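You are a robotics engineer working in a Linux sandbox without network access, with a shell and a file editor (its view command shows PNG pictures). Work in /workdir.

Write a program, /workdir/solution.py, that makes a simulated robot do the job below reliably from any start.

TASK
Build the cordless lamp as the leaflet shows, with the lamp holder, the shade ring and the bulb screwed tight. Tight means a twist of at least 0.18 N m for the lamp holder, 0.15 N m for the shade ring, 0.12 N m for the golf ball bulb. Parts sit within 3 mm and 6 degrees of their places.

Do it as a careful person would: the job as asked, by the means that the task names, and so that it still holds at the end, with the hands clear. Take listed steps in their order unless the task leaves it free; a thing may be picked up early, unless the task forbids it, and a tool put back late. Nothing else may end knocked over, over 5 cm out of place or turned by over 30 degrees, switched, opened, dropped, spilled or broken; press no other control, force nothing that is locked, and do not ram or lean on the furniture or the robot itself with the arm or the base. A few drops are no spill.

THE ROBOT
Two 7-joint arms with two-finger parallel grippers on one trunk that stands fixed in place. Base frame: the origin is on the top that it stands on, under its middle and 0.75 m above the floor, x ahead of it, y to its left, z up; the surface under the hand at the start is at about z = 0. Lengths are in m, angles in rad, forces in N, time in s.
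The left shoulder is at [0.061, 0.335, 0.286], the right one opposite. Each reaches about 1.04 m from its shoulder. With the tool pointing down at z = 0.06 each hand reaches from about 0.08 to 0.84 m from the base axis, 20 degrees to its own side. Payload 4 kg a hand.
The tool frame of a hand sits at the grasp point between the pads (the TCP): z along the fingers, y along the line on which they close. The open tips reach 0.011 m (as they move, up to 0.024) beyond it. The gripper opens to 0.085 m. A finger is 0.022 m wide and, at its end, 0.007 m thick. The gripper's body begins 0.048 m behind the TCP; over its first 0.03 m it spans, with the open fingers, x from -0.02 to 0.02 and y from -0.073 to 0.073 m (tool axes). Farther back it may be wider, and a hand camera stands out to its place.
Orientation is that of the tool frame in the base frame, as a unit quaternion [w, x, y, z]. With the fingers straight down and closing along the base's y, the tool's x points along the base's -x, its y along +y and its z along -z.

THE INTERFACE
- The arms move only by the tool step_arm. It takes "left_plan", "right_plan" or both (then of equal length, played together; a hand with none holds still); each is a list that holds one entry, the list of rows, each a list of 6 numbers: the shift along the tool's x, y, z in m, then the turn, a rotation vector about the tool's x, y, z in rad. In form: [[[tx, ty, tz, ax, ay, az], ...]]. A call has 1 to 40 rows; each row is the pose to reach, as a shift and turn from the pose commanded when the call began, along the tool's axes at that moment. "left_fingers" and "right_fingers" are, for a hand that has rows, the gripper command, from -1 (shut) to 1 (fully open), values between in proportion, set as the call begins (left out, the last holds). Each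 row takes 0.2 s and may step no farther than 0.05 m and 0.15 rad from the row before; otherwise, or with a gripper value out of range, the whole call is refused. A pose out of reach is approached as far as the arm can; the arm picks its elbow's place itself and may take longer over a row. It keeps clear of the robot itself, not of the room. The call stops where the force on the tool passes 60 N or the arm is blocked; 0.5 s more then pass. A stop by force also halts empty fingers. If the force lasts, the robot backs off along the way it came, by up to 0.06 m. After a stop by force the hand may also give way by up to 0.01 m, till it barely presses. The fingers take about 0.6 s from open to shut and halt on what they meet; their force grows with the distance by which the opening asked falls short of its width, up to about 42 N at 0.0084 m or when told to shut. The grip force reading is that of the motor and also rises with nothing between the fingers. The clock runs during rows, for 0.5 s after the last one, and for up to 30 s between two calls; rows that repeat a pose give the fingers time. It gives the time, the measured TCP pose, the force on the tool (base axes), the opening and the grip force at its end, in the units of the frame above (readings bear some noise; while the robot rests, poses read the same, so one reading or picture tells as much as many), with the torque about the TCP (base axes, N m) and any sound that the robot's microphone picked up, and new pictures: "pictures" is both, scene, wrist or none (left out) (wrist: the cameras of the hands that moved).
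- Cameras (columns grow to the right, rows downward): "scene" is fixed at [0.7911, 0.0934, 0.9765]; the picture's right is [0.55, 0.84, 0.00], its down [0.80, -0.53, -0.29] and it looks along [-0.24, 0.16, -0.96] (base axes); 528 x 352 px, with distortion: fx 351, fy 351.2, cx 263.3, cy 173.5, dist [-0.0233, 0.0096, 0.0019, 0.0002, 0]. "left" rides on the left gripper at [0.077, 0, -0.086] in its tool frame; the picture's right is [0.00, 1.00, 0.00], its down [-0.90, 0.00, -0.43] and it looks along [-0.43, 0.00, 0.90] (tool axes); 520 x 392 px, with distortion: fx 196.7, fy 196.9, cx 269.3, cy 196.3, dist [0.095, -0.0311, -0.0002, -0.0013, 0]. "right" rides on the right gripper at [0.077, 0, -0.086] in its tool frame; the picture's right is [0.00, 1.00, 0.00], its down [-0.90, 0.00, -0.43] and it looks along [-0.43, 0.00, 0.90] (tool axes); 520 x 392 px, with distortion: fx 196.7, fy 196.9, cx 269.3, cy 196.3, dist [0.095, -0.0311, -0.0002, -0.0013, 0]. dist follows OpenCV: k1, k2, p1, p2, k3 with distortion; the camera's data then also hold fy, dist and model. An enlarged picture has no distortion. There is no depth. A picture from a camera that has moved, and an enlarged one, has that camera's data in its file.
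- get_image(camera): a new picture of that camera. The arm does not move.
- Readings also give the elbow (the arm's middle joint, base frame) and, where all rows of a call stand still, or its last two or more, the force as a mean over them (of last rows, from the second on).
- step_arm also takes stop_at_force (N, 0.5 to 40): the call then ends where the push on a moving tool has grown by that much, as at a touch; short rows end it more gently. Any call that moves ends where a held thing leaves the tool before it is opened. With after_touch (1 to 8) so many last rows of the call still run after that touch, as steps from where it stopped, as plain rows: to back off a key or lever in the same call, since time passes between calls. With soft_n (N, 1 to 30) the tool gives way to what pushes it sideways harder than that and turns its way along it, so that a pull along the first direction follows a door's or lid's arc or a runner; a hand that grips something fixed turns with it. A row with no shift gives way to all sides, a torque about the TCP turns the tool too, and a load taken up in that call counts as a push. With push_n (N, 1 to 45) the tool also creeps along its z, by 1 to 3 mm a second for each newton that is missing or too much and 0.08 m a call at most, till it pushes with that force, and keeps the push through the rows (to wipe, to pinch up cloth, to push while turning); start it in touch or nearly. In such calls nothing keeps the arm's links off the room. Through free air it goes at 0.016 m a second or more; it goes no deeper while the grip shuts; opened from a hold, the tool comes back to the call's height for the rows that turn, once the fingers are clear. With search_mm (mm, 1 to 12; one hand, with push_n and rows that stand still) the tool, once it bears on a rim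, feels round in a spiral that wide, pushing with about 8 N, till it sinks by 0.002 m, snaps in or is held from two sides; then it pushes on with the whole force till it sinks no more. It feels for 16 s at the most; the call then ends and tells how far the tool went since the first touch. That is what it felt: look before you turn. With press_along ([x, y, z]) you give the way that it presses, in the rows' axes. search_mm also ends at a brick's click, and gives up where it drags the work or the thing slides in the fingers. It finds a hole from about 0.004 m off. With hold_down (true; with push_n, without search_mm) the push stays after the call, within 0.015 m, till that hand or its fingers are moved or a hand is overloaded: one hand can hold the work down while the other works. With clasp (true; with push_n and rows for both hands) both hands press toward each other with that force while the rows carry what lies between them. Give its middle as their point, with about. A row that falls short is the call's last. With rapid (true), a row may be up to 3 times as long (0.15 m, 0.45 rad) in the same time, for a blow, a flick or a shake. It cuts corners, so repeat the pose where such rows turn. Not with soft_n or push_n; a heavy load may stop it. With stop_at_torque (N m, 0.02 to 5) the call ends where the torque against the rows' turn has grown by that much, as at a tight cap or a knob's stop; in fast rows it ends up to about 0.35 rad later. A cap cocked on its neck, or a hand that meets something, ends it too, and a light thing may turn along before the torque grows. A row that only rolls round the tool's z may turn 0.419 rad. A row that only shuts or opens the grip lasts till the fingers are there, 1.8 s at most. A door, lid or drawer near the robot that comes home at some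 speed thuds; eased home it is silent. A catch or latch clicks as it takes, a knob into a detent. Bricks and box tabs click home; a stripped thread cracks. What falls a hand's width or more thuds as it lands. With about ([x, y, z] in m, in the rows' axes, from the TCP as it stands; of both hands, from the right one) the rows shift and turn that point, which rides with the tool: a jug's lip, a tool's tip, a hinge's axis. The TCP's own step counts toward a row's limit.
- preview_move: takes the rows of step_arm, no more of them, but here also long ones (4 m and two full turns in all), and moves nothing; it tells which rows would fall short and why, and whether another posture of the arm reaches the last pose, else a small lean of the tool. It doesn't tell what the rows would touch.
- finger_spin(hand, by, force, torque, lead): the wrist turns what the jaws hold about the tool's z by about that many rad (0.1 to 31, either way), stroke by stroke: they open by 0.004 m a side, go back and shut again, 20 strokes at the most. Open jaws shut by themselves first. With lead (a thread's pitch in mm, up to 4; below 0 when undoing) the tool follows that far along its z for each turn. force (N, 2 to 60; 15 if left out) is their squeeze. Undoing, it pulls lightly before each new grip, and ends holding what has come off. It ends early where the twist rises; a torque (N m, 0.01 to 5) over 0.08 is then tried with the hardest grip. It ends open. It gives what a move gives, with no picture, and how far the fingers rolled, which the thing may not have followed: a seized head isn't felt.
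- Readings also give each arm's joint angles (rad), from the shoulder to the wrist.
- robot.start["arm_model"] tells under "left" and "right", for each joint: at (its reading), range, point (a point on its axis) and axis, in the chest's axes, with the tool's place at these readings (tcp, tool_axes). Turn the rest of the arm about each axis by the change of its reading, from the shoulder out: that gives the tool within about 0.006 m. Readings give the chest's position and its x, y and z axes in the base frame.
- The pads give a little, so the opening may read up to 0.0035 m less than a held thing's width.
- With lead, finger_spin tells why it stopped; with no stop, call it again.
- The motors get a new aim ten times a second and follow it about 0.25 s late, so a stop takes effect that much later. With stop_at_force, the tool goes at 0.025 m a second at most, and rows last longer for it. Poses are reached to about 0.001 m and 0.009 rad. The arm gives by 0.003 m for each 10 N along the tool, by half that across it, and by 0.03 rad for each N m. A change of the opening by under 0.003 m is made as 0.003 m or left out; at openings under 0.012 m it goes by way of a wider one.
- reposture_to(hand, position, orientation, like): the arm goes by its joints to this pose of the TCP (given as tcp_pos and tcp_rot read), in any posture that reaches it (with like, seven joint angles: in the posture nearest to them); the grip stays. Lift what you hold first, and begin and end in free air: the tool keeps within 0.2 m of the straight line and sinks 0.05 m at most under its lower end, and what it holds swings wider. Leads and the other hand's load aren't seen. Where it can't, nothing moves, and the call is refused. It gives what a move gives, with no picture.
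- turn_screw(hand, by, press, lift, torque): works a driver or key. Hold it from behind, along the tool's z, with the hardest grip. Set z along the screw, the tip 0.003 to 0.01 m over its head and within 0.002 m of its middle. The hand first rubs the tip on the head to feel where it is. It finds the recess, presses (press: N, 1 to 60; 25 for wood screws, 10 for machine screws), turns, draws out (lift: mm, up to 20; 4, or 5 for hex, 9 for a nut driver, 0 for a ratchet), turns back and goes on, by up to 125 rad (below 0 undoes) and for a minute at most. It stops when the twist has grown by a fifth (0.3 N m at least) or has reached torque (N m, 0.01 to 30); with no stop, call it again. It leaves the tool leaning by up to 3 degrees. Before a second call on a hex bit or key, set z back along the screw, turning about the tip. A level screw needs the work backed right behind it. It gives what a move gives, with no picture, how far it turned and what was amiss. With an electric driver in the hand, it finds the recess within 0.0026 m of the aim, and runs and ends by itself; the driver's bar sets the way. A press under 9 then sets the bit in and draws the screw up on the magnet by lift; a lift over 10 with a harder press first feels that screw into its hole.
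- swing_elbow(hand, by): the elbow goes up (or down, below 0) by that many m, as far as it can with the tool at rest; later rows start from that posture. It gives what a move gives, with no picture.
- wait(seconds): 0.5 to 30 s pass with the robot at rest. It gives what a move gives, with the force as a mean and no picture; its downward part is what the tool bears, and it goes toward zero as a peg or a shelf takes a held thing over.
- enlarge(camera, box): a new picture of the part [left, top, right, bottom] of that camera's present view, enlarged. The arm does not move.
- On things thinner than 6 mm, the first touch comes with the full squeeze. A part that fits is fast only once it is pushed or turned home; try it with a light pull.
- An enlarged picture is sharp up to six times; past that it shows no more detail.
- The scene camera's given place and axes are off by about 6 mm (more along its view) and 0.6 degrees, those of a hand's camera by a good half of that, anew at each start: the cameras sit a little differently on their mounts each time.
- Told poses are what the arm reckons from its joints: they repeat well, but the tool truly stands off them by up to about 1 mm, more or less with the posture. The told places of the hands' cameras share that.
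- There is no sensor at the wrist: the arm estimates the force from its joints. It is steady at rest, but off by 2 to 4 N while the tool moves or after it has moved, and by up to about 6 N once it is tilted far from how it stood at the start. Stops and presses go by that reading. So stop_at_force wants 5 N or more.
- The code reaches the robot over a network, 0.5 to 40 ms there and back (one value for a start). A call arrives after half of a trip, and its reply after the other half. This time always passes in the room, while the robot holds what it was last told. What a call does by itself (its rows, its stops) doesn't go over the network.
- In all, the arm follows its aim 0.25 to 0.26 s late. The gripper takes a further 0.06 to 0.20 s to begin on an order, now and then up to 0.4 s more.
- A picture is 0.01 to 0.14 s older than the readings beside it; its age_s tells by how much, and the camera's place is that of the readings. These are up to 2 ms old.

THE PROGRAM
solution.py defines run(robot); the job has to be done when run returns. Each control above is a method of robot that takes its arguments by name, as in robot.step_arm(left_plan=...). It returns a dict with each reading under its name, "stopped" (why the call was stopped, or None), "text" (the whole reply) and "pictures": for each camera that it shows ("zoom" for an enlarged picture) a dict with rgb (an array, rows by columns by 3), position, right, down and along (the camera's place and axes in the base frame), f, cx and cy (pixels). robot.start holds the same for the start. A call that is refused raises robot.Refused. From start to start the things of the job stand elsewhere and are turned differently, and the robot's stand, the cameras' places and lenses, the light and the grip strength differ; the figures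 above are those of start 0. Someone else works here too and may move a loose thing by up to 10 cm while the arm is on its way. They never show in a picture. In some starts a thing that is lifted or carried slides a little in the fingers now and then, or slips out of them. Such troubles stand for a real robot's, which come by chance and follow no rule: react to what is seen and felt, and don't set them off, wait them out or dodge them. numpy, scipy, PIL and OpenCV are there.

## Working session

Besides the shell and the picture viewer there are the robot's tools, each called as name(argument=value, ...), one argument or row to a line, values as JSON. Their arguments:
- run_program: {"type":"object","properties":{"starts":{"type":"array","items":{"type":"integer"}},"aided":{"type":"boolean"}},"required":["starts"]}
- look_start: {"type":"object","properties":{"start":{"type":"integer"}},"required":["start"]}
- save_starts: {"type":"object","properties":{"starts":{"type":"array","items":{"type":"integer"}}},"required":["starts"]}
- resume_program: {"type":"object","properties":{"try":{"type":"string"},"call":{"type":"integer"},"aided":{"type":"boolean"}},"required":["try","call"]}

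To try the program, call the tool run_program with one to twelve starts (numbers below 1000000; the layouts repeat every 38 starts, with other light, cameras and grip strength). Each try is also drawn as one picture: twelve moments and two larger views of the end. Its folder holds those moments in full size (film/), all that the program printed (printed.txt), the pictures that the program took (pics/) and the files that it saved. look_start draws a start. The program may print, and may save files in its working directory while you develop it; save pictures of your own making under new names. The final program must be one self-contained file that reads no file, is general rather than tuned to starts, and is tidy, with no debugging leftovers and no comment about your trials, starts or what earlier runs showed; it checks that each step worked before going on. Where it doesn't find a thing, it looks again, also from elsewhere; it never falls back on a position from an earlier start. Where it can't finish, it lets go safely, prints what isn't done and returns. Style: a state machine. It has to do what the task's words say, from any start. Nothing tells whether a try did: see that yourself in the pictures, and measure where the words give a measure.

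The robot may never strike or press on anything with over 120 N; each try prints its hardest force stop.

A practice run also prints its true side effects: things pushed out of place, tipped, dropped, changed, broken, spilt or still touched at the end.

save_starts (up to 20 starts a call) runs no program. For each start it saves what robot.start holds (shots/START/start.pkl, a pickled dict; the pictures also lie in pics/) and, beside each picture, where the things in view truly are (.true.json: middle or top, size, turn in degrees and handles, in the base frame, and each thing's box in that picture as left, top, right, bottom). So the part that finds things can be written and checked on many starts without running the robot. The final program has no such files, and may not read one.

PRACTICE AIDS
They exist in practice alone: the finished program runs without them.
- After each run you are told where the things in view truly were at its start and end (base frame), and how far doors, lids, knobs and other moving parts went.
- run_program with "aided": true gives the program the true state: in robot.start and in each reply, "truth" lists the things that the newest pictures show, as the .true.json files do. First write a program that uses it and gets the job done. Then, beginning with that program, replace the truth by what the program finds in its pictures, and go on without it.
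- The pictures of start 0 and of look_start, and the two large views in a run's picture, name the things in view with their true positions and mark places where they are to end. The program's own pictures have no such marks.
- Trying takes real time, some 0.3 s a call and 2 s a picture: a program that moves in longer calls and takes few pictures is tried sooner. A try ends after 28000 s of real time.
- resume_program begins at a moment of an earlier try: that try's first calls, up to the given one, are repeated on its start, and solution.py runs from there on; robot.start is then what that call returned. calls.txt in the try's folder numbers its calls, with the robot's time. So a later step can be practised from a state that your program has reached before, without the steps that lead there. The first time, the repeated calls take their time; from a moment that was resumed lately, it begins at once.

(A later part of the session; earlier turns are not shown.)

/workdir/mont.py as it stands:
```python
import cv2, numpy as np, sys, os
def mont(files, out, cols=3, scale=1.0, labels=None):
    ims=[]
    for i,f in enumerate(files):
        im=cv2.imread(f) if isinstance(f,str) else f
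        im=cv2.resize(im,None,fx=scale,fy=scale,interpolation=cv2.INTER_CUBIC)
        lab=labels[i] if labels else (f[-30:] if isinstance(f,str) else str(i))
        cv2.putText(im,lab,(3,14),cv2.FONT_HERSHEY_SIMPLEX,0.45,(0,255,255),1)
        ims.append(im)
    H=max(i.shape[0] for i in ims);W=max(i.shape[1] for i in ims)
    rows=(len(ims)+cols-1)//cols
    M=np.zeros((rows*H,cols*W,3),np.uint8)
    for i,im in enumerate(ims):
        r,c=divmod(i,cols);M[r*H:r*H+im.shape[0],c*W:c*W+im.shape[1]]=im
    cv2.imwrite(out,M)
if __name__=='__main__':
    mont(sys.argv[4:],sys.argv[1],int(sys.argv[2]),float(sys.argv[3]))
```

View /workdir/v/a.png

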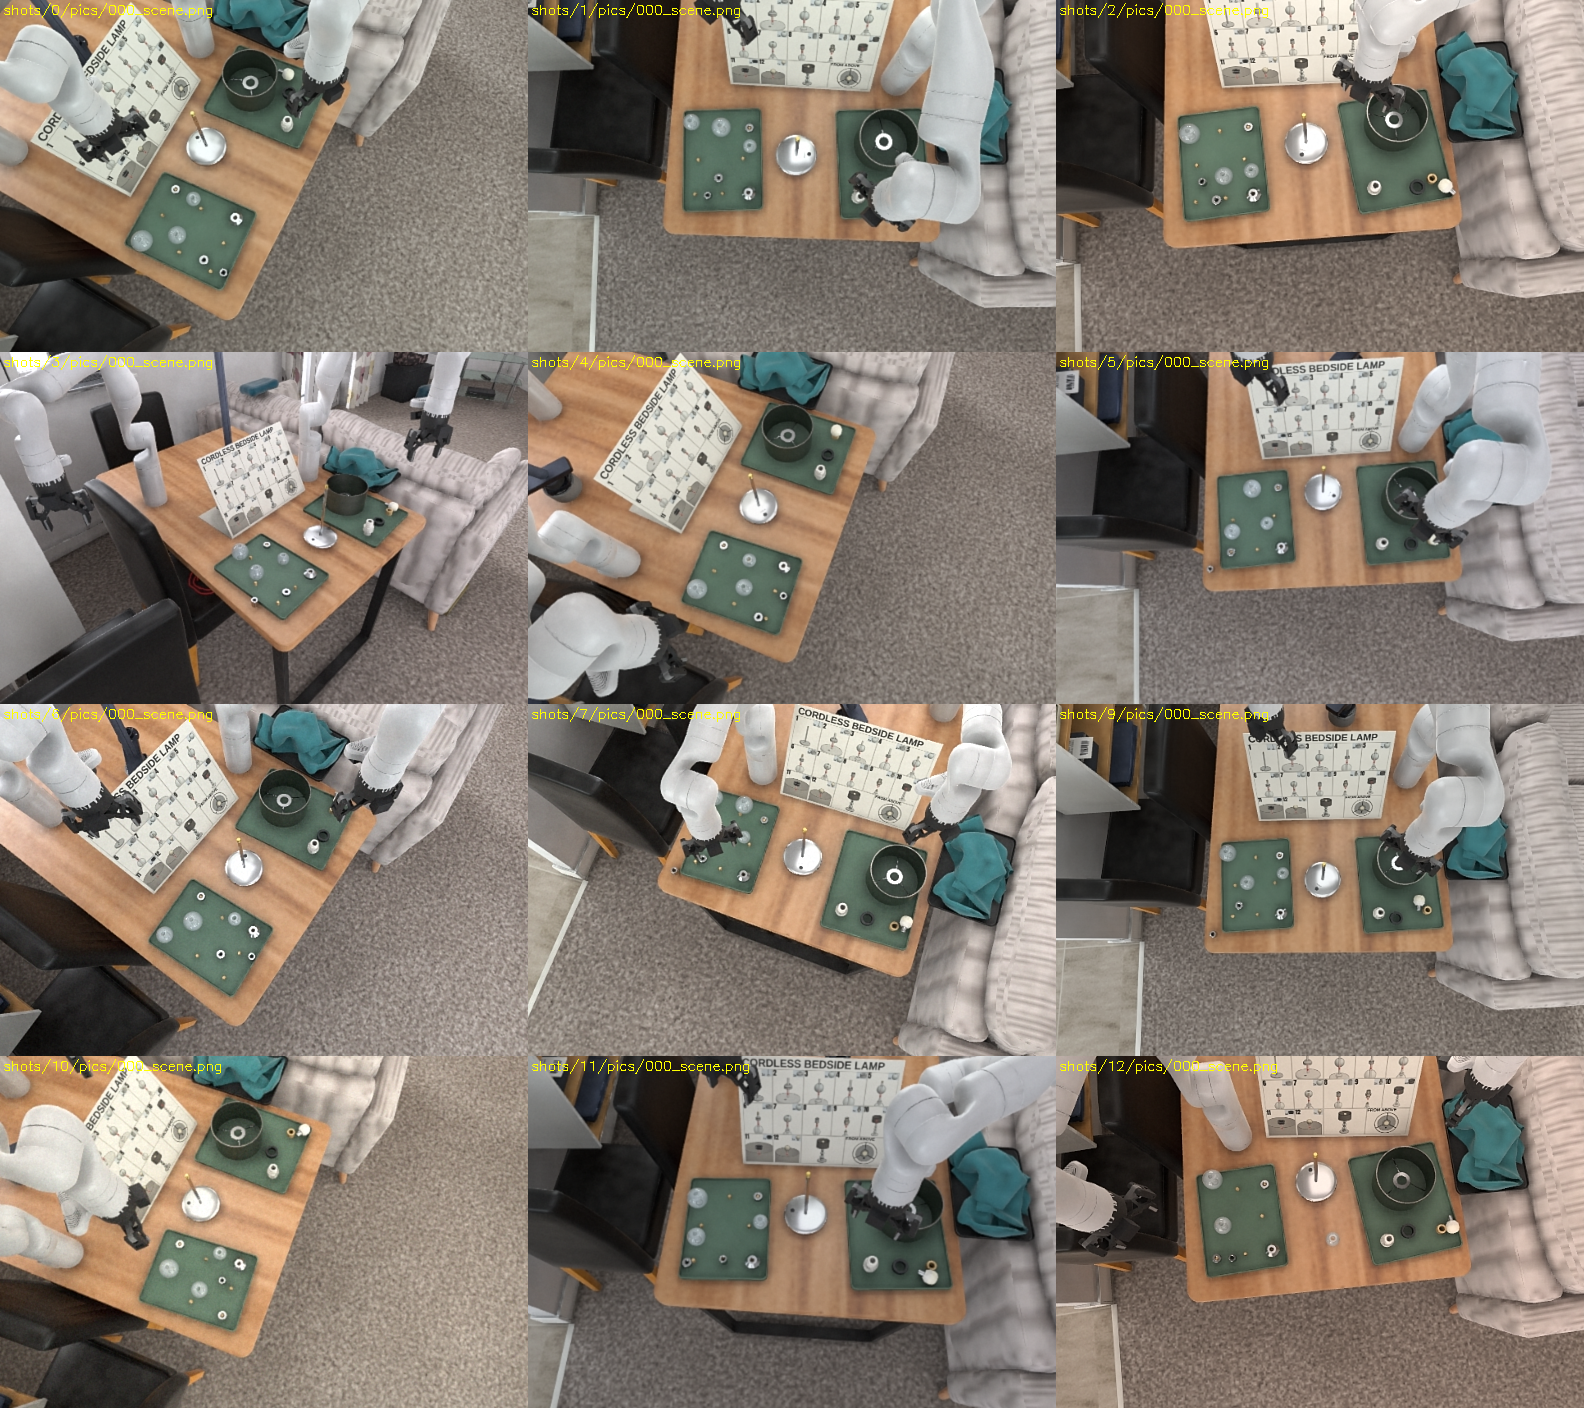

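```bash
cd /workdir; python3 mont.py v/c.png 3 1 $(for i in 25 26 27 28 29 30 31 32 33 34 35 36 37; do echo shots/$i/pics/000_scene.png; done)
python3 - <<'E'
import json,glob,pickle
import numpy as np
names=['lamp base','cordless lamp leaflet','lamp stem tray','lamp shade tray','golf ball bulb']
for s in range(38):
    try: 
        th={}
        for c in ['scene','left','right']:
            for t in json.load(open(f'shots/{s}/pics/000_{c}.true.json'))['things']:
                th[(t['name'],tuple(t.get('centre',t.get('top',[0]))))]=t
    except Exception as e: continue
    d=pickle.load(open(f'shots/{s}/start.pkl','rb'))
    print('==',s,d['left_tcp_pos'],d['right_tcp_pos'],d['pictures']['scene']['position'], round(d['pictures']['scene']['f']),d['pictures']['scene']['rgb'].shape,d['pictures']['left']['rgb'].shape, round(d['pictures']['left']['f']))
    print('    ',' | '.join(f"{t['name'][-9:]} {t['centre'][:2]} {t['yaw']:.0f} {t['tilt']}" for t in th.values() if t['name'] in names))
    o=[t['name'] for t in th.values() if 'size' in t and t.get('tilt',0)>2 and t['name']!='golf ball bulb']
    if o: print('   TILTED',o)
    o=[t['name'] for t in th.values() if 'size' in t and t['foot_top_z'][0]<0.004 and t['name'] not in names]
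    if o: print('   on table',o)
E
```

```text
== 0 [0.5314, 0.4015, 0.2623] [0.3764, -0.0096, 0.2506] [0.7911 0.0934 0.9765] 351 (352, 528, 3) (392, 520, 3) 197
     lamp base [0.379, 0.162] -77 0 | ball bulb [0.313, 0.494] -59 90 | p leaflet [0.196, 0.035] 121 0 | stem tray [0.561, 0.001] 122 0 | hade tray [0.334, 0.408] 122 0
== 1 [0.4294, 0.4953, 0.2663] [0.3762, 0.0167, 0.3155] [0.582  0.3944 1.0183] 348 (352, 528, 3) (392, 520, 3) 197
     lamp base [0.437, 0.277] -133 0 | ball bulb [0.276, 0.555] -139 95 | p leaflet [0.209, 0.076] 132 0 | hade tray [0.275, 0.47] 136 0 | stem tray [0.596, 0.133] 136 0
== 2 [0.3948, 0.3736, 0.3443] [0.513, -0.4731, 0.2994] [0.7725 0.481  1.2133] 460 (352, 528, 3) (392, 520, 3) 197
     lamp base [0.46, 0.26] 103 0 | ball bulb [0.375, 0.649] 171 91
== 3 [0.4977, 0.5284, 0.3026] [0.4938, -0.5231, 0.2629] [ 1.3258 -0.2207  0.8426] 358 (352, 528, 3) (392, 520, 3) 197
     lamp base [0.466, 0.222] 24 0 | ball bulb [0.386, 0.552] -48 90
   on table ['neck sleeve']
== 4 [0.4589, -0.0368, 0.3598] [0.1689, -0.6628, 0.326] [ 0.3724 -0.7914  1.0149] 341 (352, 528, 3) (392, 520, 3) 197
     lamp base [0.49, -0.403] 1 0 | ball bulb [0.836, -0.327] 36 0 | p leaflet [0.369, -0.152] 33 0 | stem tray [0.33, -0.574] 39 0
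== 5 [0.3911, 0.4893, 0.3534] [0.3746, 0.0299, 0.3506] [0.6362 0.4169 1.0347] 335 (352, 528, 3) (392, 520, 3) 197
     lamp base [0.393, 0.227] -162 0 | ball bulb [0.288, 0.583] 136 0 | p leaflet [0.221, 0.084] 135 0 | hade tray [0.276, 0.455] 136 0 | stem tray [0.596, 0.121] 137 0
   on table ['neck sleeve']
== 6 [0.5001, 0.5117, 0.3078] [0.3757, -0.0217, 0.3264] [0.7876 0.1843 0.9828] 328 (352, 528, 3) (392, 520, 3) 197
     lamp base [0.446, 0.233] -112 0 | ball bulb [0.317, 0.598] -43 91 | p leaflet [0.241, 0.061] 125 0 | hade tray [0.327, 0.446] 134 0 | stem tray [0.614, 0.08] 131 0
== 7 [0.5392, -0.0678, 0.3194] [0.3583, -0.5548, 0.2522] [ 0.8106 -0.5308  1.3446] 460 (352, 528, 3) (392, 520, 3) 197
     lamp base [0.384, -0.321] 60 0 | ball bulb [0.689, -0.122] -136 90 | stem tray [0.248, -0.506] 52 0 | hade tray [0.553, -0.155] 52 0 | p leaflet [0.214, -0.084] 50 0
   on table ['neck sleeve']
== 9 [0.4263, 0.4762, 0.2993] [0.3746, 0.0323, 0.2869] [0.7048 0.432  1.026 ] 314 (352, 528, 3) (392, 520, 3) 197
     lamp base [0.54, 0.324] 96 0 | ball bulb [0.412, 0.616] -63 90 | p leaflet [0.303, 0.128] 129 0 | hade tray [0.392, 0.526] 132 0 | stem tray [0.683, 0.162] 132 0
   on table ['neck sleeve']
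== 10 [0.3747, -0.035, 0.3597] [0.361, -0.469, 0.3474] [ 0.5061 -0.7678  1.0551] 350 (352, 528, 3) (392, 520, 3) 197
     lamp base [0.49, -0.355] -114 0 | ball bulb [0.889, -0.264] 101 90 | p leaflet [0.366, -0.147] 42 0 | stem tray [0.397, -0.57] 48 0
== 11 [0.4554, 0.355, 0.273] [0.3735, -0.0477, 0.3424] [0.8213 0.3758 1.0014] 400 (352, 528, 3) (392, 520, 3) 197
     lamp base [0.403, 0.167] 19 0 | ball bulb [0.394, 0.522] -177 90 | hade tray [0.32, 0.4] 122 0 | p leaflet [0.167, 0.061] 119 0 | stem tray [0.543, 0.001] 120 0
== 12 [0.543, -0.0291, 0.2783] [0.1678, -0.6624, 0.3353] [ 0.5379 -0.5538  1.0599] 377 (352, 528, 3) (392, 520, 3) 197
     lamp base [0.335, -0.301] -116 0 | ball bulb [0.715, -0.172] -133 90 | hade tray [0.571, -0.195] 50 0 | p leaflet [0.24, -0.075] 38 0 | stem tray [0.232, -0.517] 46 0
   on table ['small crystal ball']
== 13 [0.4114, 0.4732, 0.3544] [0.3726, 0.0514, 0.3496] [0.9917 0.4277 1.364 ] 460 (352, 528, 3) (392, 520, 3) 197
     lamp base [0.527, 0.326] -148 0 | ball bulb [0.373, 0.64] -116 93 | p leaflet [0.28, 0.087] 123 0 | hade tray [0.343, 0.486] 134 0
   on table ['neck sleeve']
== 14 [0.433, 0.3289, 0.3532] [0.4579, -0.0421, 0.2668] [0.8447 0.2665 1.3891] 460 (352, 528, 3) (392, 520, 3) 197
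     lamp base [0.461, 0.166] -80 0 | ball bulb [0.398, 0.545] -36 90 | p leaflet [0.226, 0.041] 117 0 | stem tray [0.611, 0.016] 124 0 | hade tray [0.393, 0.42] 127 0
   on table ['neck sleeve']
== 15 [0.458, -0.0406, 0.3594] [0.3975, -0.4853, 0.3532] [ 0.8439 -0.473   1.0144] 414 (352, 528, 3) (392, 520, 3) 197
     lamp base [0.396, -0.305] -18 0 | ball bulb [0.741, -0.118] -134 87 | p leaflet [0.296, -0.039] 46 0 | stem tray [0.303, -0.511] 52 0 | hade tray [0.603, -0.143] 51 0
== 16 [0.374, -0.0322, 0.2668] [0.0673, -0.8052, 0.2634] [ 1.0993 -0.4425  0.7074] 394 (352, 528, 3) (392, 520, 3) 197
     lamp base [0.39, -0.429] 38 0 | ball bulb [0.696, -0.272] -147 96 | p leaflet [0.273, -0.091] 40 0 | stem tray [0.193, -0.563] 43 0
   on table ['sea board']
== 17 [0.4638, 0.4215, 0.3531] [0.4583, -0.0389, 0.2612] [0.8592 0.4207 1.0207] 428 (352, 528, 3) (392, 520, 3) 197
     lamp base [0.472, 0.244] 121 0 | ball bulb [0.405, 0.592] 93 90 | p leaflet [0.243, 0.07] 119 0 | stem tray [0.629, 0.045] 126 0 | hade tray [0.377, 0.437] 126 0
   on table ['small crystal ball']
== 18 [0.541, -0.0505, 0.307] [0.3876, -0.4929, 0.3177] [ 0.7145 -0.5188  1.022 ] 370 (352, 528, 3) (392, 520, 3) 197
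     lamp base [0.494, -0.358] 38 0 | ball bulb [0.839, -0.255] -49 90 | p leaflet [0.359, -0.096] 34 0 | stem tray [0.329, -0.543] 44 0 | hade tray [0.679, -0.236] 44 0
   on table ['neck sleeve']
== 19 [0.4175, 0.6403, 0.3213] [0.5195, -0.4495, 0.3253] [ 1.6174 -0.0315  1.0071] 460 (352, 528, 3) (392, 520, 3) 197
     lamp base [0.416, 0.288] -137 0 | ball bulb [0.268, 0.589] 142 0 | hade tray [0.27, 0.461] 142 0
   TILTED ['large crystal ball']
   on table ['large crystal ball', 'small crystal ball', 'neck sleeve']
== 20 [0.471, 0.5758, 0.2643] [0.3718, 0.0589, 0.3022] [0.6184 0.4753 1.0369] 393 (352, 528, 3) (392, 520, 3) 197
     lamp base [0.418, 0.299] 43 0 | ball bulb [0.254, 0.598] 141 0 | p leaflet [0.239, 0.065] 141 0 | hade tray [0.254, 0.47] 141 0 | stem tray [0.6, 0.146] 140 0
   on table ['neck sleeve']
== 21 [0.4531, -0.0787, 0.3594] [0.4539, -0.5999, 0.2784] [ 0.7297 -0.9757  0.782 ] 322 (352, 528, 3) (392, 520, 3) 197
     lamp base [0.514, -0.324] 13 0 | ball bulb [0.898, -0.175] -153 95 | stem tray [0.449, -0.556] 50 0 | p leaflet [0.357, -0.143] 63 0
== 22 [0.4818, 0.4407, 0.2673] [0.3759, -0.0063, 0.2492] [0.75   0.3246 1.0413] 370 (352, 528, 3) (392, 520, 3) 197
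     lamp base [0.398, 0.194] -151 0 | ball bulb [0.4, 0.549] -148 65 | p leaflet [0.185, 0.073] 118 0 | hade tray [0.328, 0.434] 124 0 | stem tray [0.57, 0.037] 124 0
   on table ['small crystal ball', 'neck sleeve']
== 23 [0.459, -0.0286, 0.3596] [0.4104, -0.6306, 0.27] [ 0.8424 -0.3862  1.3495] 460 (352, 528, 3) (392, 520, 3) 197
     lamp base [0.352, -0.253] 126 0 | ball bulb [0.717, -0.114] 171 90 | stem tray [0.299, -0.472] 57 0 | p leaflet [0.206, -0.057] 50 0 | hade tray [0.577, -0.086] 55 0
   on table ['small crystal ball']
== 24 [0.4586, -0.0339, 0.3601] [0.3551, -0.5343, 0.3437] [ 0.8063 -0.5238  1.014 ] 407 (352, 528, 3) (392, 520, 3) 197
     lamp base [0.456, -0.308] -146 0 | ball bulb [0.698, -0.09] 122 90 | stem tray [0.319, -0.484] 55 0 | p leaflet [0.22, -0.093] 56 0 | hade tray [0.606, -0.108] 54 0
   on table ['neck sleeve']
== 25 [0.4194, 0.5745, 0.3209] [0.3756, -0.0127, 0.3073] [0.7461 0.3622 1.0331] 322 (352, 528, 3) (392, 520, 3) 197
     lamp base [0.496, 0.287] 44 0 | ball bulb [0.366, 0.613] -110 90 | p leaflet [0.249, 0.132] 132 0 | hade tray [0.361, 0.46] 136 0 | stem tray [0.655, 0.116] 129 0
== 26 [0.4111, 0.4745, 0.292] [0.3745, 0.0398, 0.3158] [0.7915 0.4216 0.9964] 330 (352, 528, 3) (392, 520, 3) 197
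     lamp base [0.43, 0.288] 145 0 | ball bulb [0.356, 0.647] -58 90 | p leaflet [0.259, 0.132] 133 0 | hade tray [0.311, 0.514] 139 0 | stem tray [0.648, 0.192] 139 0
== 27 [0.4591, -0.035, 0.3595] [0.2089, -0.7814, 0.3055] [ 0.6789 -0.5937  1.0688] 377 (352, 528, 3) (392, 520, 3) 197
     lamp base [0.483, -0.485] -80 0 | ball bulb [0.774, -0.319] 119 90 | p leaflet [0.317, -0.173] 40 0 | stem tray [0.28, -0.579] 37 0
   on table ['neck sleeve']
== 28 [0.3691, -0.0721, 0.3595] [0.4075, -0.4269, 0.339] [ 0.5796 -0.8639  1.3272] 460 (352, 528, 3) (392, 520, 3) 197
     lamp base [0.397, -0.441] -73 0 | ball bulb [0.628, -0.262] 138 95 | p leaflet [0.255, -0.105] 34 0 | hade tray [0.538, -0.255] 41 0 | stem tray [0.192, -0.562] 42 0
   on table ['neck sleeve']
== 29 [0.4251, 0.4605, 0.3466] [0.374, 0.0445, 0.2548] [0.716  0.6202 1.4061] 460 (352, 528, 3) (392, 520, 3) 197
     lamp base [0.456, 0.314] -30 0 | ball bulb [0.239, 0.604] 142 90 | p leaflet [0.272, 0.112] 141 0 | hade tray [0.278, 0.49] 146 0 | stem tray [0.652, 0.213] 146 0
   on table ['neck sleeve']
== 30 [0.4586, 0.5963, 0.2579] [0.5141, -0.4699, 0.2837] [0.8552 0.3917 1.1722] 444 (352, 528, 3) (392, 520, 3) 197
     lamp base [0.486, 0.279] -53 0 | ball bulb [0.368, 0.587] -89 90
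   on table ['neck sleeve']
== 31 [0.3736, -0.0472, 0.3476] [0.4336, -0.4553, 0.3583] [ 0.7951 -0.2067  1.0083] 453 (352, 528, 3) (392, 520, 3) 197
     lamp base [0.374, -0.273] -63 0 | ball bulb [0.716, -0.153] -115 90 | p leaflet [0.23, -0.096] 53 0 | stem tray [0.29, -0.494] 52 0 | hade tray [0.585, -0.129] 53 0
   on table ['neck sleeve']
== 32 [0.4391, 0.4014, 0.3422] [0.505, -0.4965, 0.2523] [0.7765 0.3159 1.2166] 393 (352, 528, 3) (392, 520, 3) 197
     lamp base [0.501, 0.267] -62 0 | ball bulb [0.377, 0.603] -169 90
   TILTED ['medium crystal ball']
   on table ['medium crystal ball', 'neck sleeve']
== 33 [0.3854, 0.4909, 0.3394] [0.3733, 0.0449, 0.2888] [0.9469 0.4206 1.3726] 459 (352, 528, 3) (392, 520, 3) 197
     lamp base [0.494, 0.279] 114 0 | ball bulb [0.312, 0.626] -30 90 | p leaflet [0.297, 0.11] 133 0 | hade tray [0.347, 0.501] 139 0 | stem tray [0.67, 0.163] 139 0
== 34 [0.453, -0.0776, 0.355] [0.4243, -0.6215, 0.2612] [ 1.1992 -0.2752  0.6977] 428 (352, 528, 3) (392, 520, 3) 197
     lamp base [0.524, -0.461] -123 0 | ball bulb [0.796, -0.311] 38 0 | stem tray [0.304, -0.559] 42 0 | p leaflet [0.336, -0.129] 45 0
   on table ['medium crystal ball', 'neck sleeve']
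== 35 [0.542, -0.0406, 0.3019] [0.4226, -0.5683, 0.3536] [ 0.6561 -0.3338  1.0112] 355 (352, 528, 3) (392, 520, 3) 197
     lamp base [0.413, -0.274] -102 0 | ball bulb [0.666, -0.041] 87 90 | hade tray [0.558, -0.086] 61 0 | stem tray [0.317, -0.475] 59 0 | p leaflet [0.216, -0.064] 59 0
== 36 [0.3809, 0.4975, 0.3052] [0.3765, 0.0133, 0.3382] [0.905  0.4225 1.3705] 460 (352, 528, 3) (392, 520, 3) 197
     lamp base [0.513, 0.269] 53 0 | ball bulb [0.409, 0.562] -109 95 | p leaflet [0.266, 0.103] 127 0 | hade tray [0.367, 0.478] 128 0 | stem tray [0.652, 0.112] 130 0
== 37 [0.3721, -0.0506, 0.3567] [0.1695, -0.6628, 0.3182] [ 0.6565 -0.847   1.3863] 460 (352, 528, 3) (392, 520, 3) 197
     lamp base [0.49, -0.48] -69 0 | ball bulb [0.802, -0.316] -103 90 | p leaflet [0.319, -0.192] 41 0 | stem tray [0.307, -0.616] 42 0
   on table ['neck sleeve']
```

View /workdir/v/b.png

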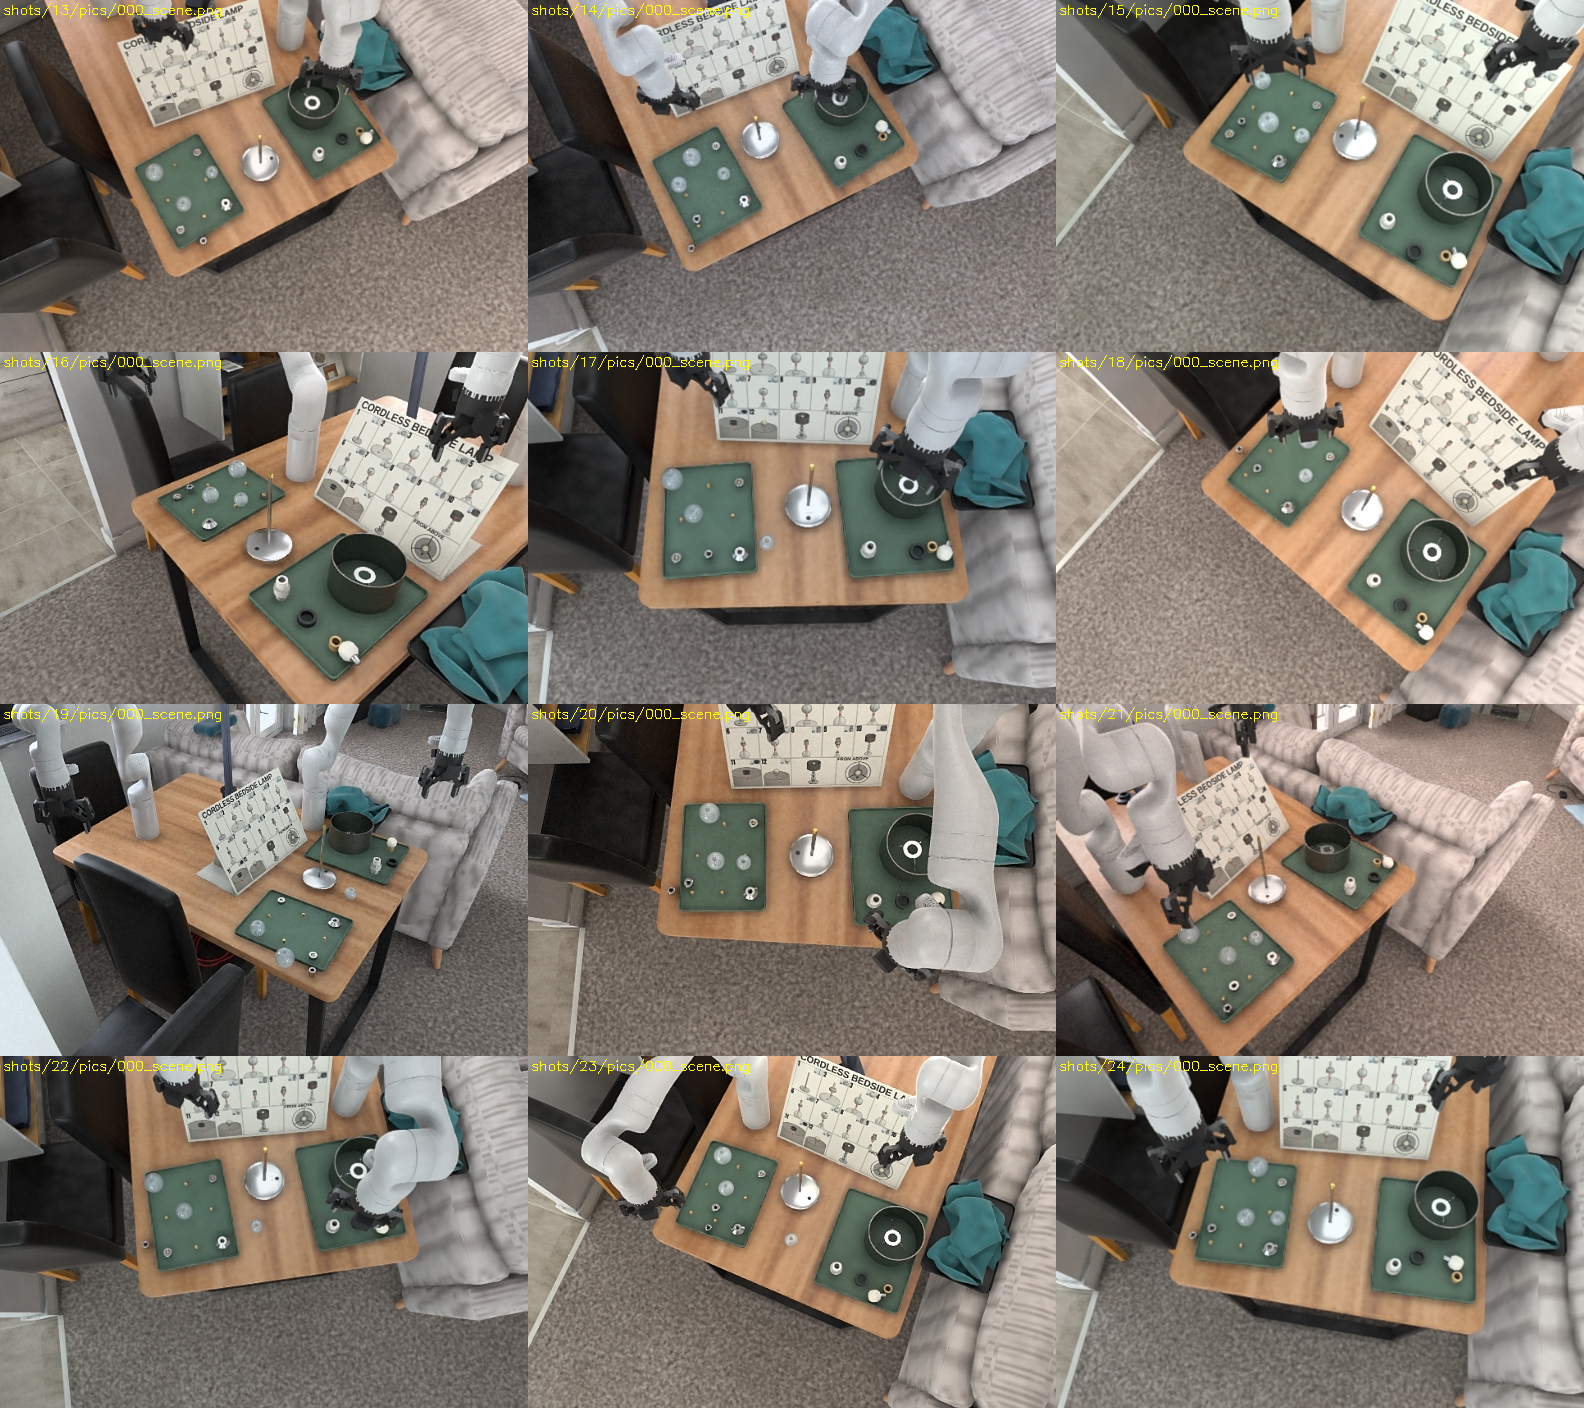

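View /workdir/v/c.png

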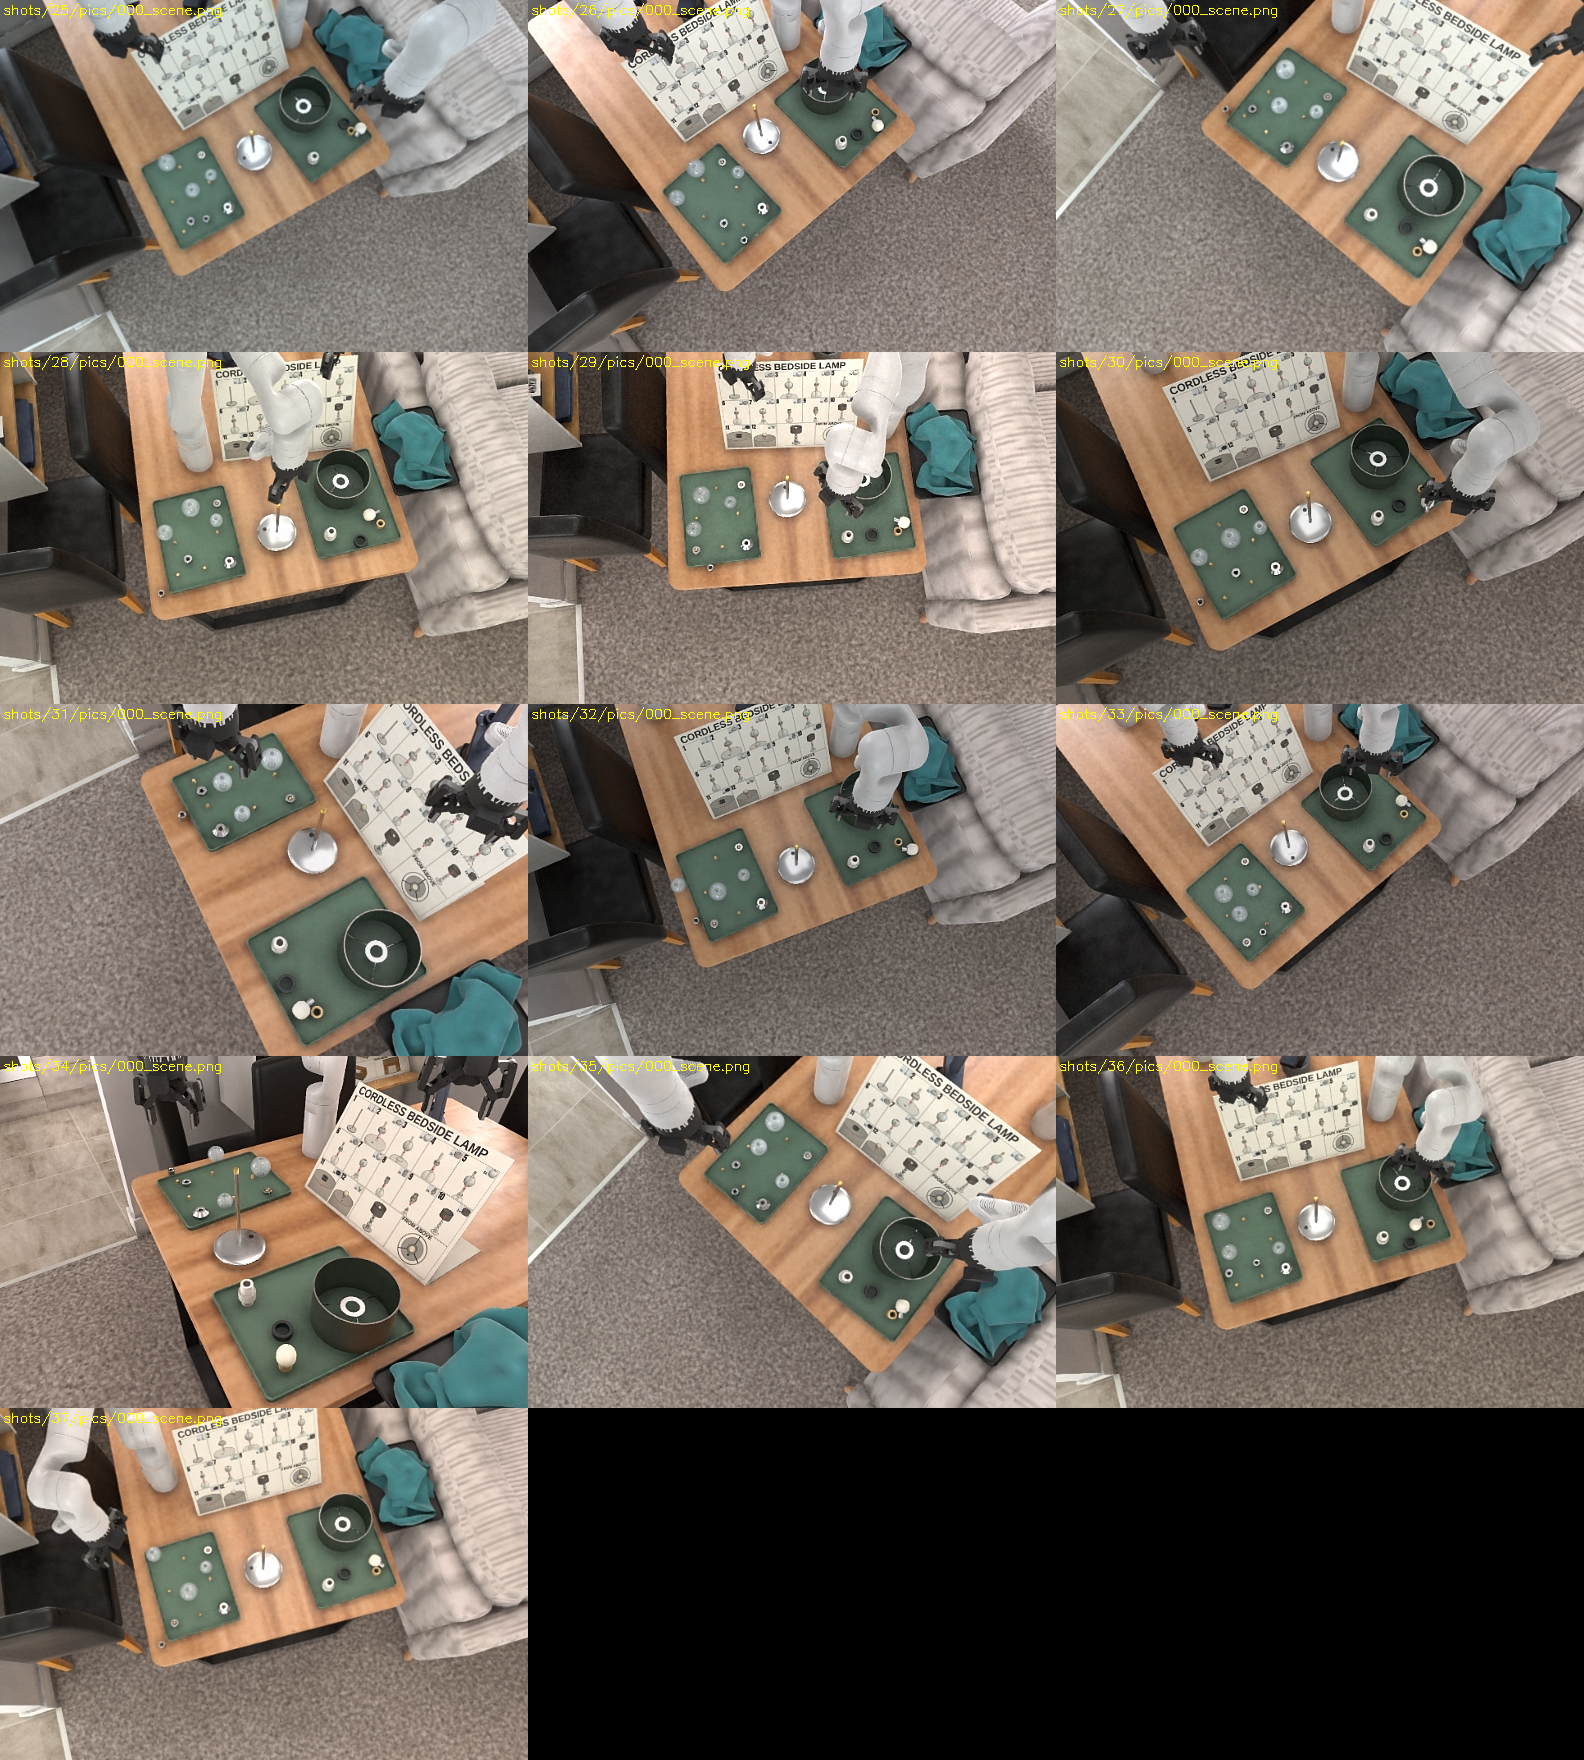

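```bash
cd /workdir; cat > solution.py <<'E'
import numpy as np, cv2
def sv(n,p): cv2.imwrite(n+'.png',p['rgb'][:,:,::-1])
def run(robot):
    boxes={'all':[95,0,295,135],'a':[100,5,190,75],'b':[170,0,260,65],'c':[115,55,205,130],'d':[195,30,285,110],
      't1':[115,135,245,270],'t2':[250,65,400,200],'base':[215,130,295,200]}
    for k,b in boxes.items():
        r=robot.enlarge(camera='scene',box=b)
        p=r['pictures']['zoom']
        print(k,p['rgb'].shape,{a:b for a,b in p.items() if a!='rgb'})
        sv('z_'+k,p)
    print(r['text'])
    print([m for m in dir(robot) if not m.startswith('_')])
E
```

```text
(no output)
```

run_program(
  starts=[30],
  aided=true,
)

```text
start 30: the program ran to its end; ended at 0 s after 8 calls; force stops 0; side effects: none; picture: runs/004_start30/film.png
truly, at the start (base frame, m): lamp base middle [0.486, 0.279, 0.114], turned -53.0 degrees; foot collar middle [0.63, 0.217, 0.014], turned 134.0 degrees; large crystal ball middle [0.581, 0.081, 0.031], turned 143.0 degrees; spacer middle [0.667, 0.116, 0.011], turned -22.0 degrees; medium crystal ball middle [0.648, 0.011, 0.027], turned -18.0 degrees; spacer middle [0.49, 0.089, 0.011], turned 134.0 degrees; small crystal ball middle [0.532, 0.148, 0.022], turned -57.0 degrees; neck sleeve middle [0.762, 0.047, 0.012], turned 17.0 degrees; drum shade middle [0.268, 0.428, 0.05], turned 30.0 degrees; lamp holder middle [0.442, 0.457, 0.034], turned 137.0 degrees; shade ring middle [0.383, 0.512, 0.013], turned 137.0 degrees; golf ball bulb middle [0.368, 0.587, 0.023], turned -89.0 degrees; parcel label middle [0.661, -0.623, 0.125], turned -136.0 degrees; storm peg middle [0.701, -0.666, 0.243], turned -130.0 degrees; peg tray middle [0.722, -0.687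, 0.237], turned -136.0 degrees; label feeder middle [0.679, -0.642, 0.088], turned -136.0 degrees
truly, at the end (base frame, m): lamp base middle [0.486, 0.279, 0.114], turned -53.0 degrees; foot collar middle [0.63, 0.217, 0.014], turned 134.0 degrees; large crystal ball middle [0.581, 0.081, 0.031], turned 143.0 degrees; spacer middle [0.667, 0.116, 0.011], turned -22.0 degrees; medium crystal ball middle [0.648, 0.011, 0.027], turned -18.0 degrees; spacer middle [0.49, 0.089, 0.011], turned 134.0 degrees; small crystal ball middle [0.532, 0.148, 0.022], turned -57.0 degrees; neck sleeve middle [0.762, 0.047, 0.012], turned 17.0 degrees; drum shade middle [0.268, 0.428, 0.05], turned 30.0 degrees; lamp holder middle [0.442, 0.457, 0.034], turned 137.0 degrees; shade ring middle [0.383, 0.512, 0.013], turned 137.0 degrees; golf ball bulb middle [0.368, 0.587, 0.023], turned -89.0 degrees; parcel label middle [0.661, -0.623, 0.125], turned -136.0 degrees; storm peg middle [0.701, -0.666, 0.243], turned -130.0 degrees; peg tray middle [0.722, -0.687, 0.237], turned -136.0 degrees; label feeder middle [0.679, -0.642, 0.088], turned -136.0 degrees
all (354, 528, 3) {'position': array([0.8552, 0.3917, 1.1722]), 'right': array([-0.2208,  0.9753,  0.    ]), 'down': array([ 0.9277,  0.21  , -0.3087]), 'along': array([-0.3011, -0.0682, -0.9512]), 'f': 1153.1, 'cx': 442.7, 'cy': 453.9, 'age_s': 0.032}
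a (354, 528, 3) {'position': array([0.8552, 0.3917, 1.1722]), 'right': array([-0.2208,  0.9753,  0.    ]), 'down': array([ 0.9277,  0.21  , -0.3087]), 'along': array([-0.3011, -0.0682, -0.9512]), 'f': 2212.9, 'cx': 856.5, 'cy': 845.7, 'age_s': 0.039}
b (354, 528, 3) {'position': array([0.8552, 0.3917, 1.1722]), 'right': array([-0.2208,  0.9753,  0.    ]), 'down': array([ 0.9277,  0.21  , -0.3087]), 'along': array([-0.3011, -0.0682, -0.9512]), 'f': 2389.8, 'cx': 525.0, 'cy': 938.6, 'age_s': 0.032}
c (354, 528, 3) {'position': array([0.8552, 0.3917, 1.1722]), 'right': array([-0.2208,  0.9753,  0.    ]), 'down': array([ 0.9277,  0.21  , -0.3087]), 'along': array([-0.3011, -0.0682, -0.9512]), 'f': 2080.6, 'cx': 749.5, 'cy': 557.7, 'age_s': 0.015}
d (354, 528, 3) {'position': array([0.8552, 0.3917, 1.1722]), 'right': array([-0.2208,  0.9753,  0.    ]), 'down': array([ 0.9277,  0.21  , -0.3087]), 'along': array([-0.3011, -0.0682, -0.9512]), 'f': 1955.3, 'cx': 366.8, 'cy': 633.7, 'age_s': 0.032}
t1 (354, 528, 3) {'position': array([0.8552, 0.3917, 1.1722]), 'right': array([-0.2208,  0.9753,  0.    ]), 'down': array([ 0.9277,  0.21  , -0.3087]), 'along': array([-0.3011, -0.0682, -0.9512]), 'f': 1163.6, 'cx': 482.7, 'cy': 101.3, 'age_s': 0.015}
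t2 (354, 528, 3) {'position': array([0.8552, 0.3917, 1.1722]), 'right': array([-0.2208,  0.9753,  0.    ]), 'down': array([ 0.9277,  0.21  , -0.3087]), 'along': array([-0.3011, -0.0682, -0.9512]), 'f': 1161.5, 'cx': 102.0, 'cy': 284.8, 'age_s': 0.032}
base (354, 528, 3) {'position': array([0.8552, 0.3917, 1.1722]), 'right': array([-0.2208,  0.9753,  0.    ]), 'down': array([ 0.9277,  0.21  , -0.3087]), 'along': array([-0.3011, -0.0682, -0.9512]), 'f': 2249.3, 'cx': 305.9, 'cy': 220.0, 'age_s': 0.015}
5.06 times; it has an f, cx and cy of its own
['Refused', 'start']
```

```bash
cd /workdir; ls -R runs/004_start30 | head -60; cd runs/004_start30; python3 ../../mont.py ../../v/a.png 2 1.7 $(find . -name 'z_[abcd].png' | sort); python3 ../../mont.py ../../v/b.png 2 1.7 $(find . -name 'z_t*.png' -o -name z_base.png -o -name z_all.png| sort)
```

```text
runs/004_start30:
calls.txt
film
film.png
pics
printed.txt
solution.py
z_a.png
z_all.png
z_b.png
z_base.png
z_c.png
z_d.png
z_t1.png
z_t2.png

runs/004_start30/film:
00_0s.png
01_0s.png
02_0s.png
03_0s.png
04_0s.png
05_0s.png
06_0s.png
07_0s.png
08_0s.png
09_0s.png
10_0s.png
11_0s.png

runs/004_start30/pics:
000_left.json
000_left.png
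000_right.json
000_right.png
000_scene.json
000_scene.png
001_zoom.json
001_zoom.png
002_zoom.json
002_zoom.png
003_zoom.json
003_zoom.png
004_zoom.json
004_zoom.png
005_zoom.json
005_zoom.png
006_zoom.json
006_zoom.png
007_zoom.json
007_zoom.png
008_zoom.json
008_zoom.png
```

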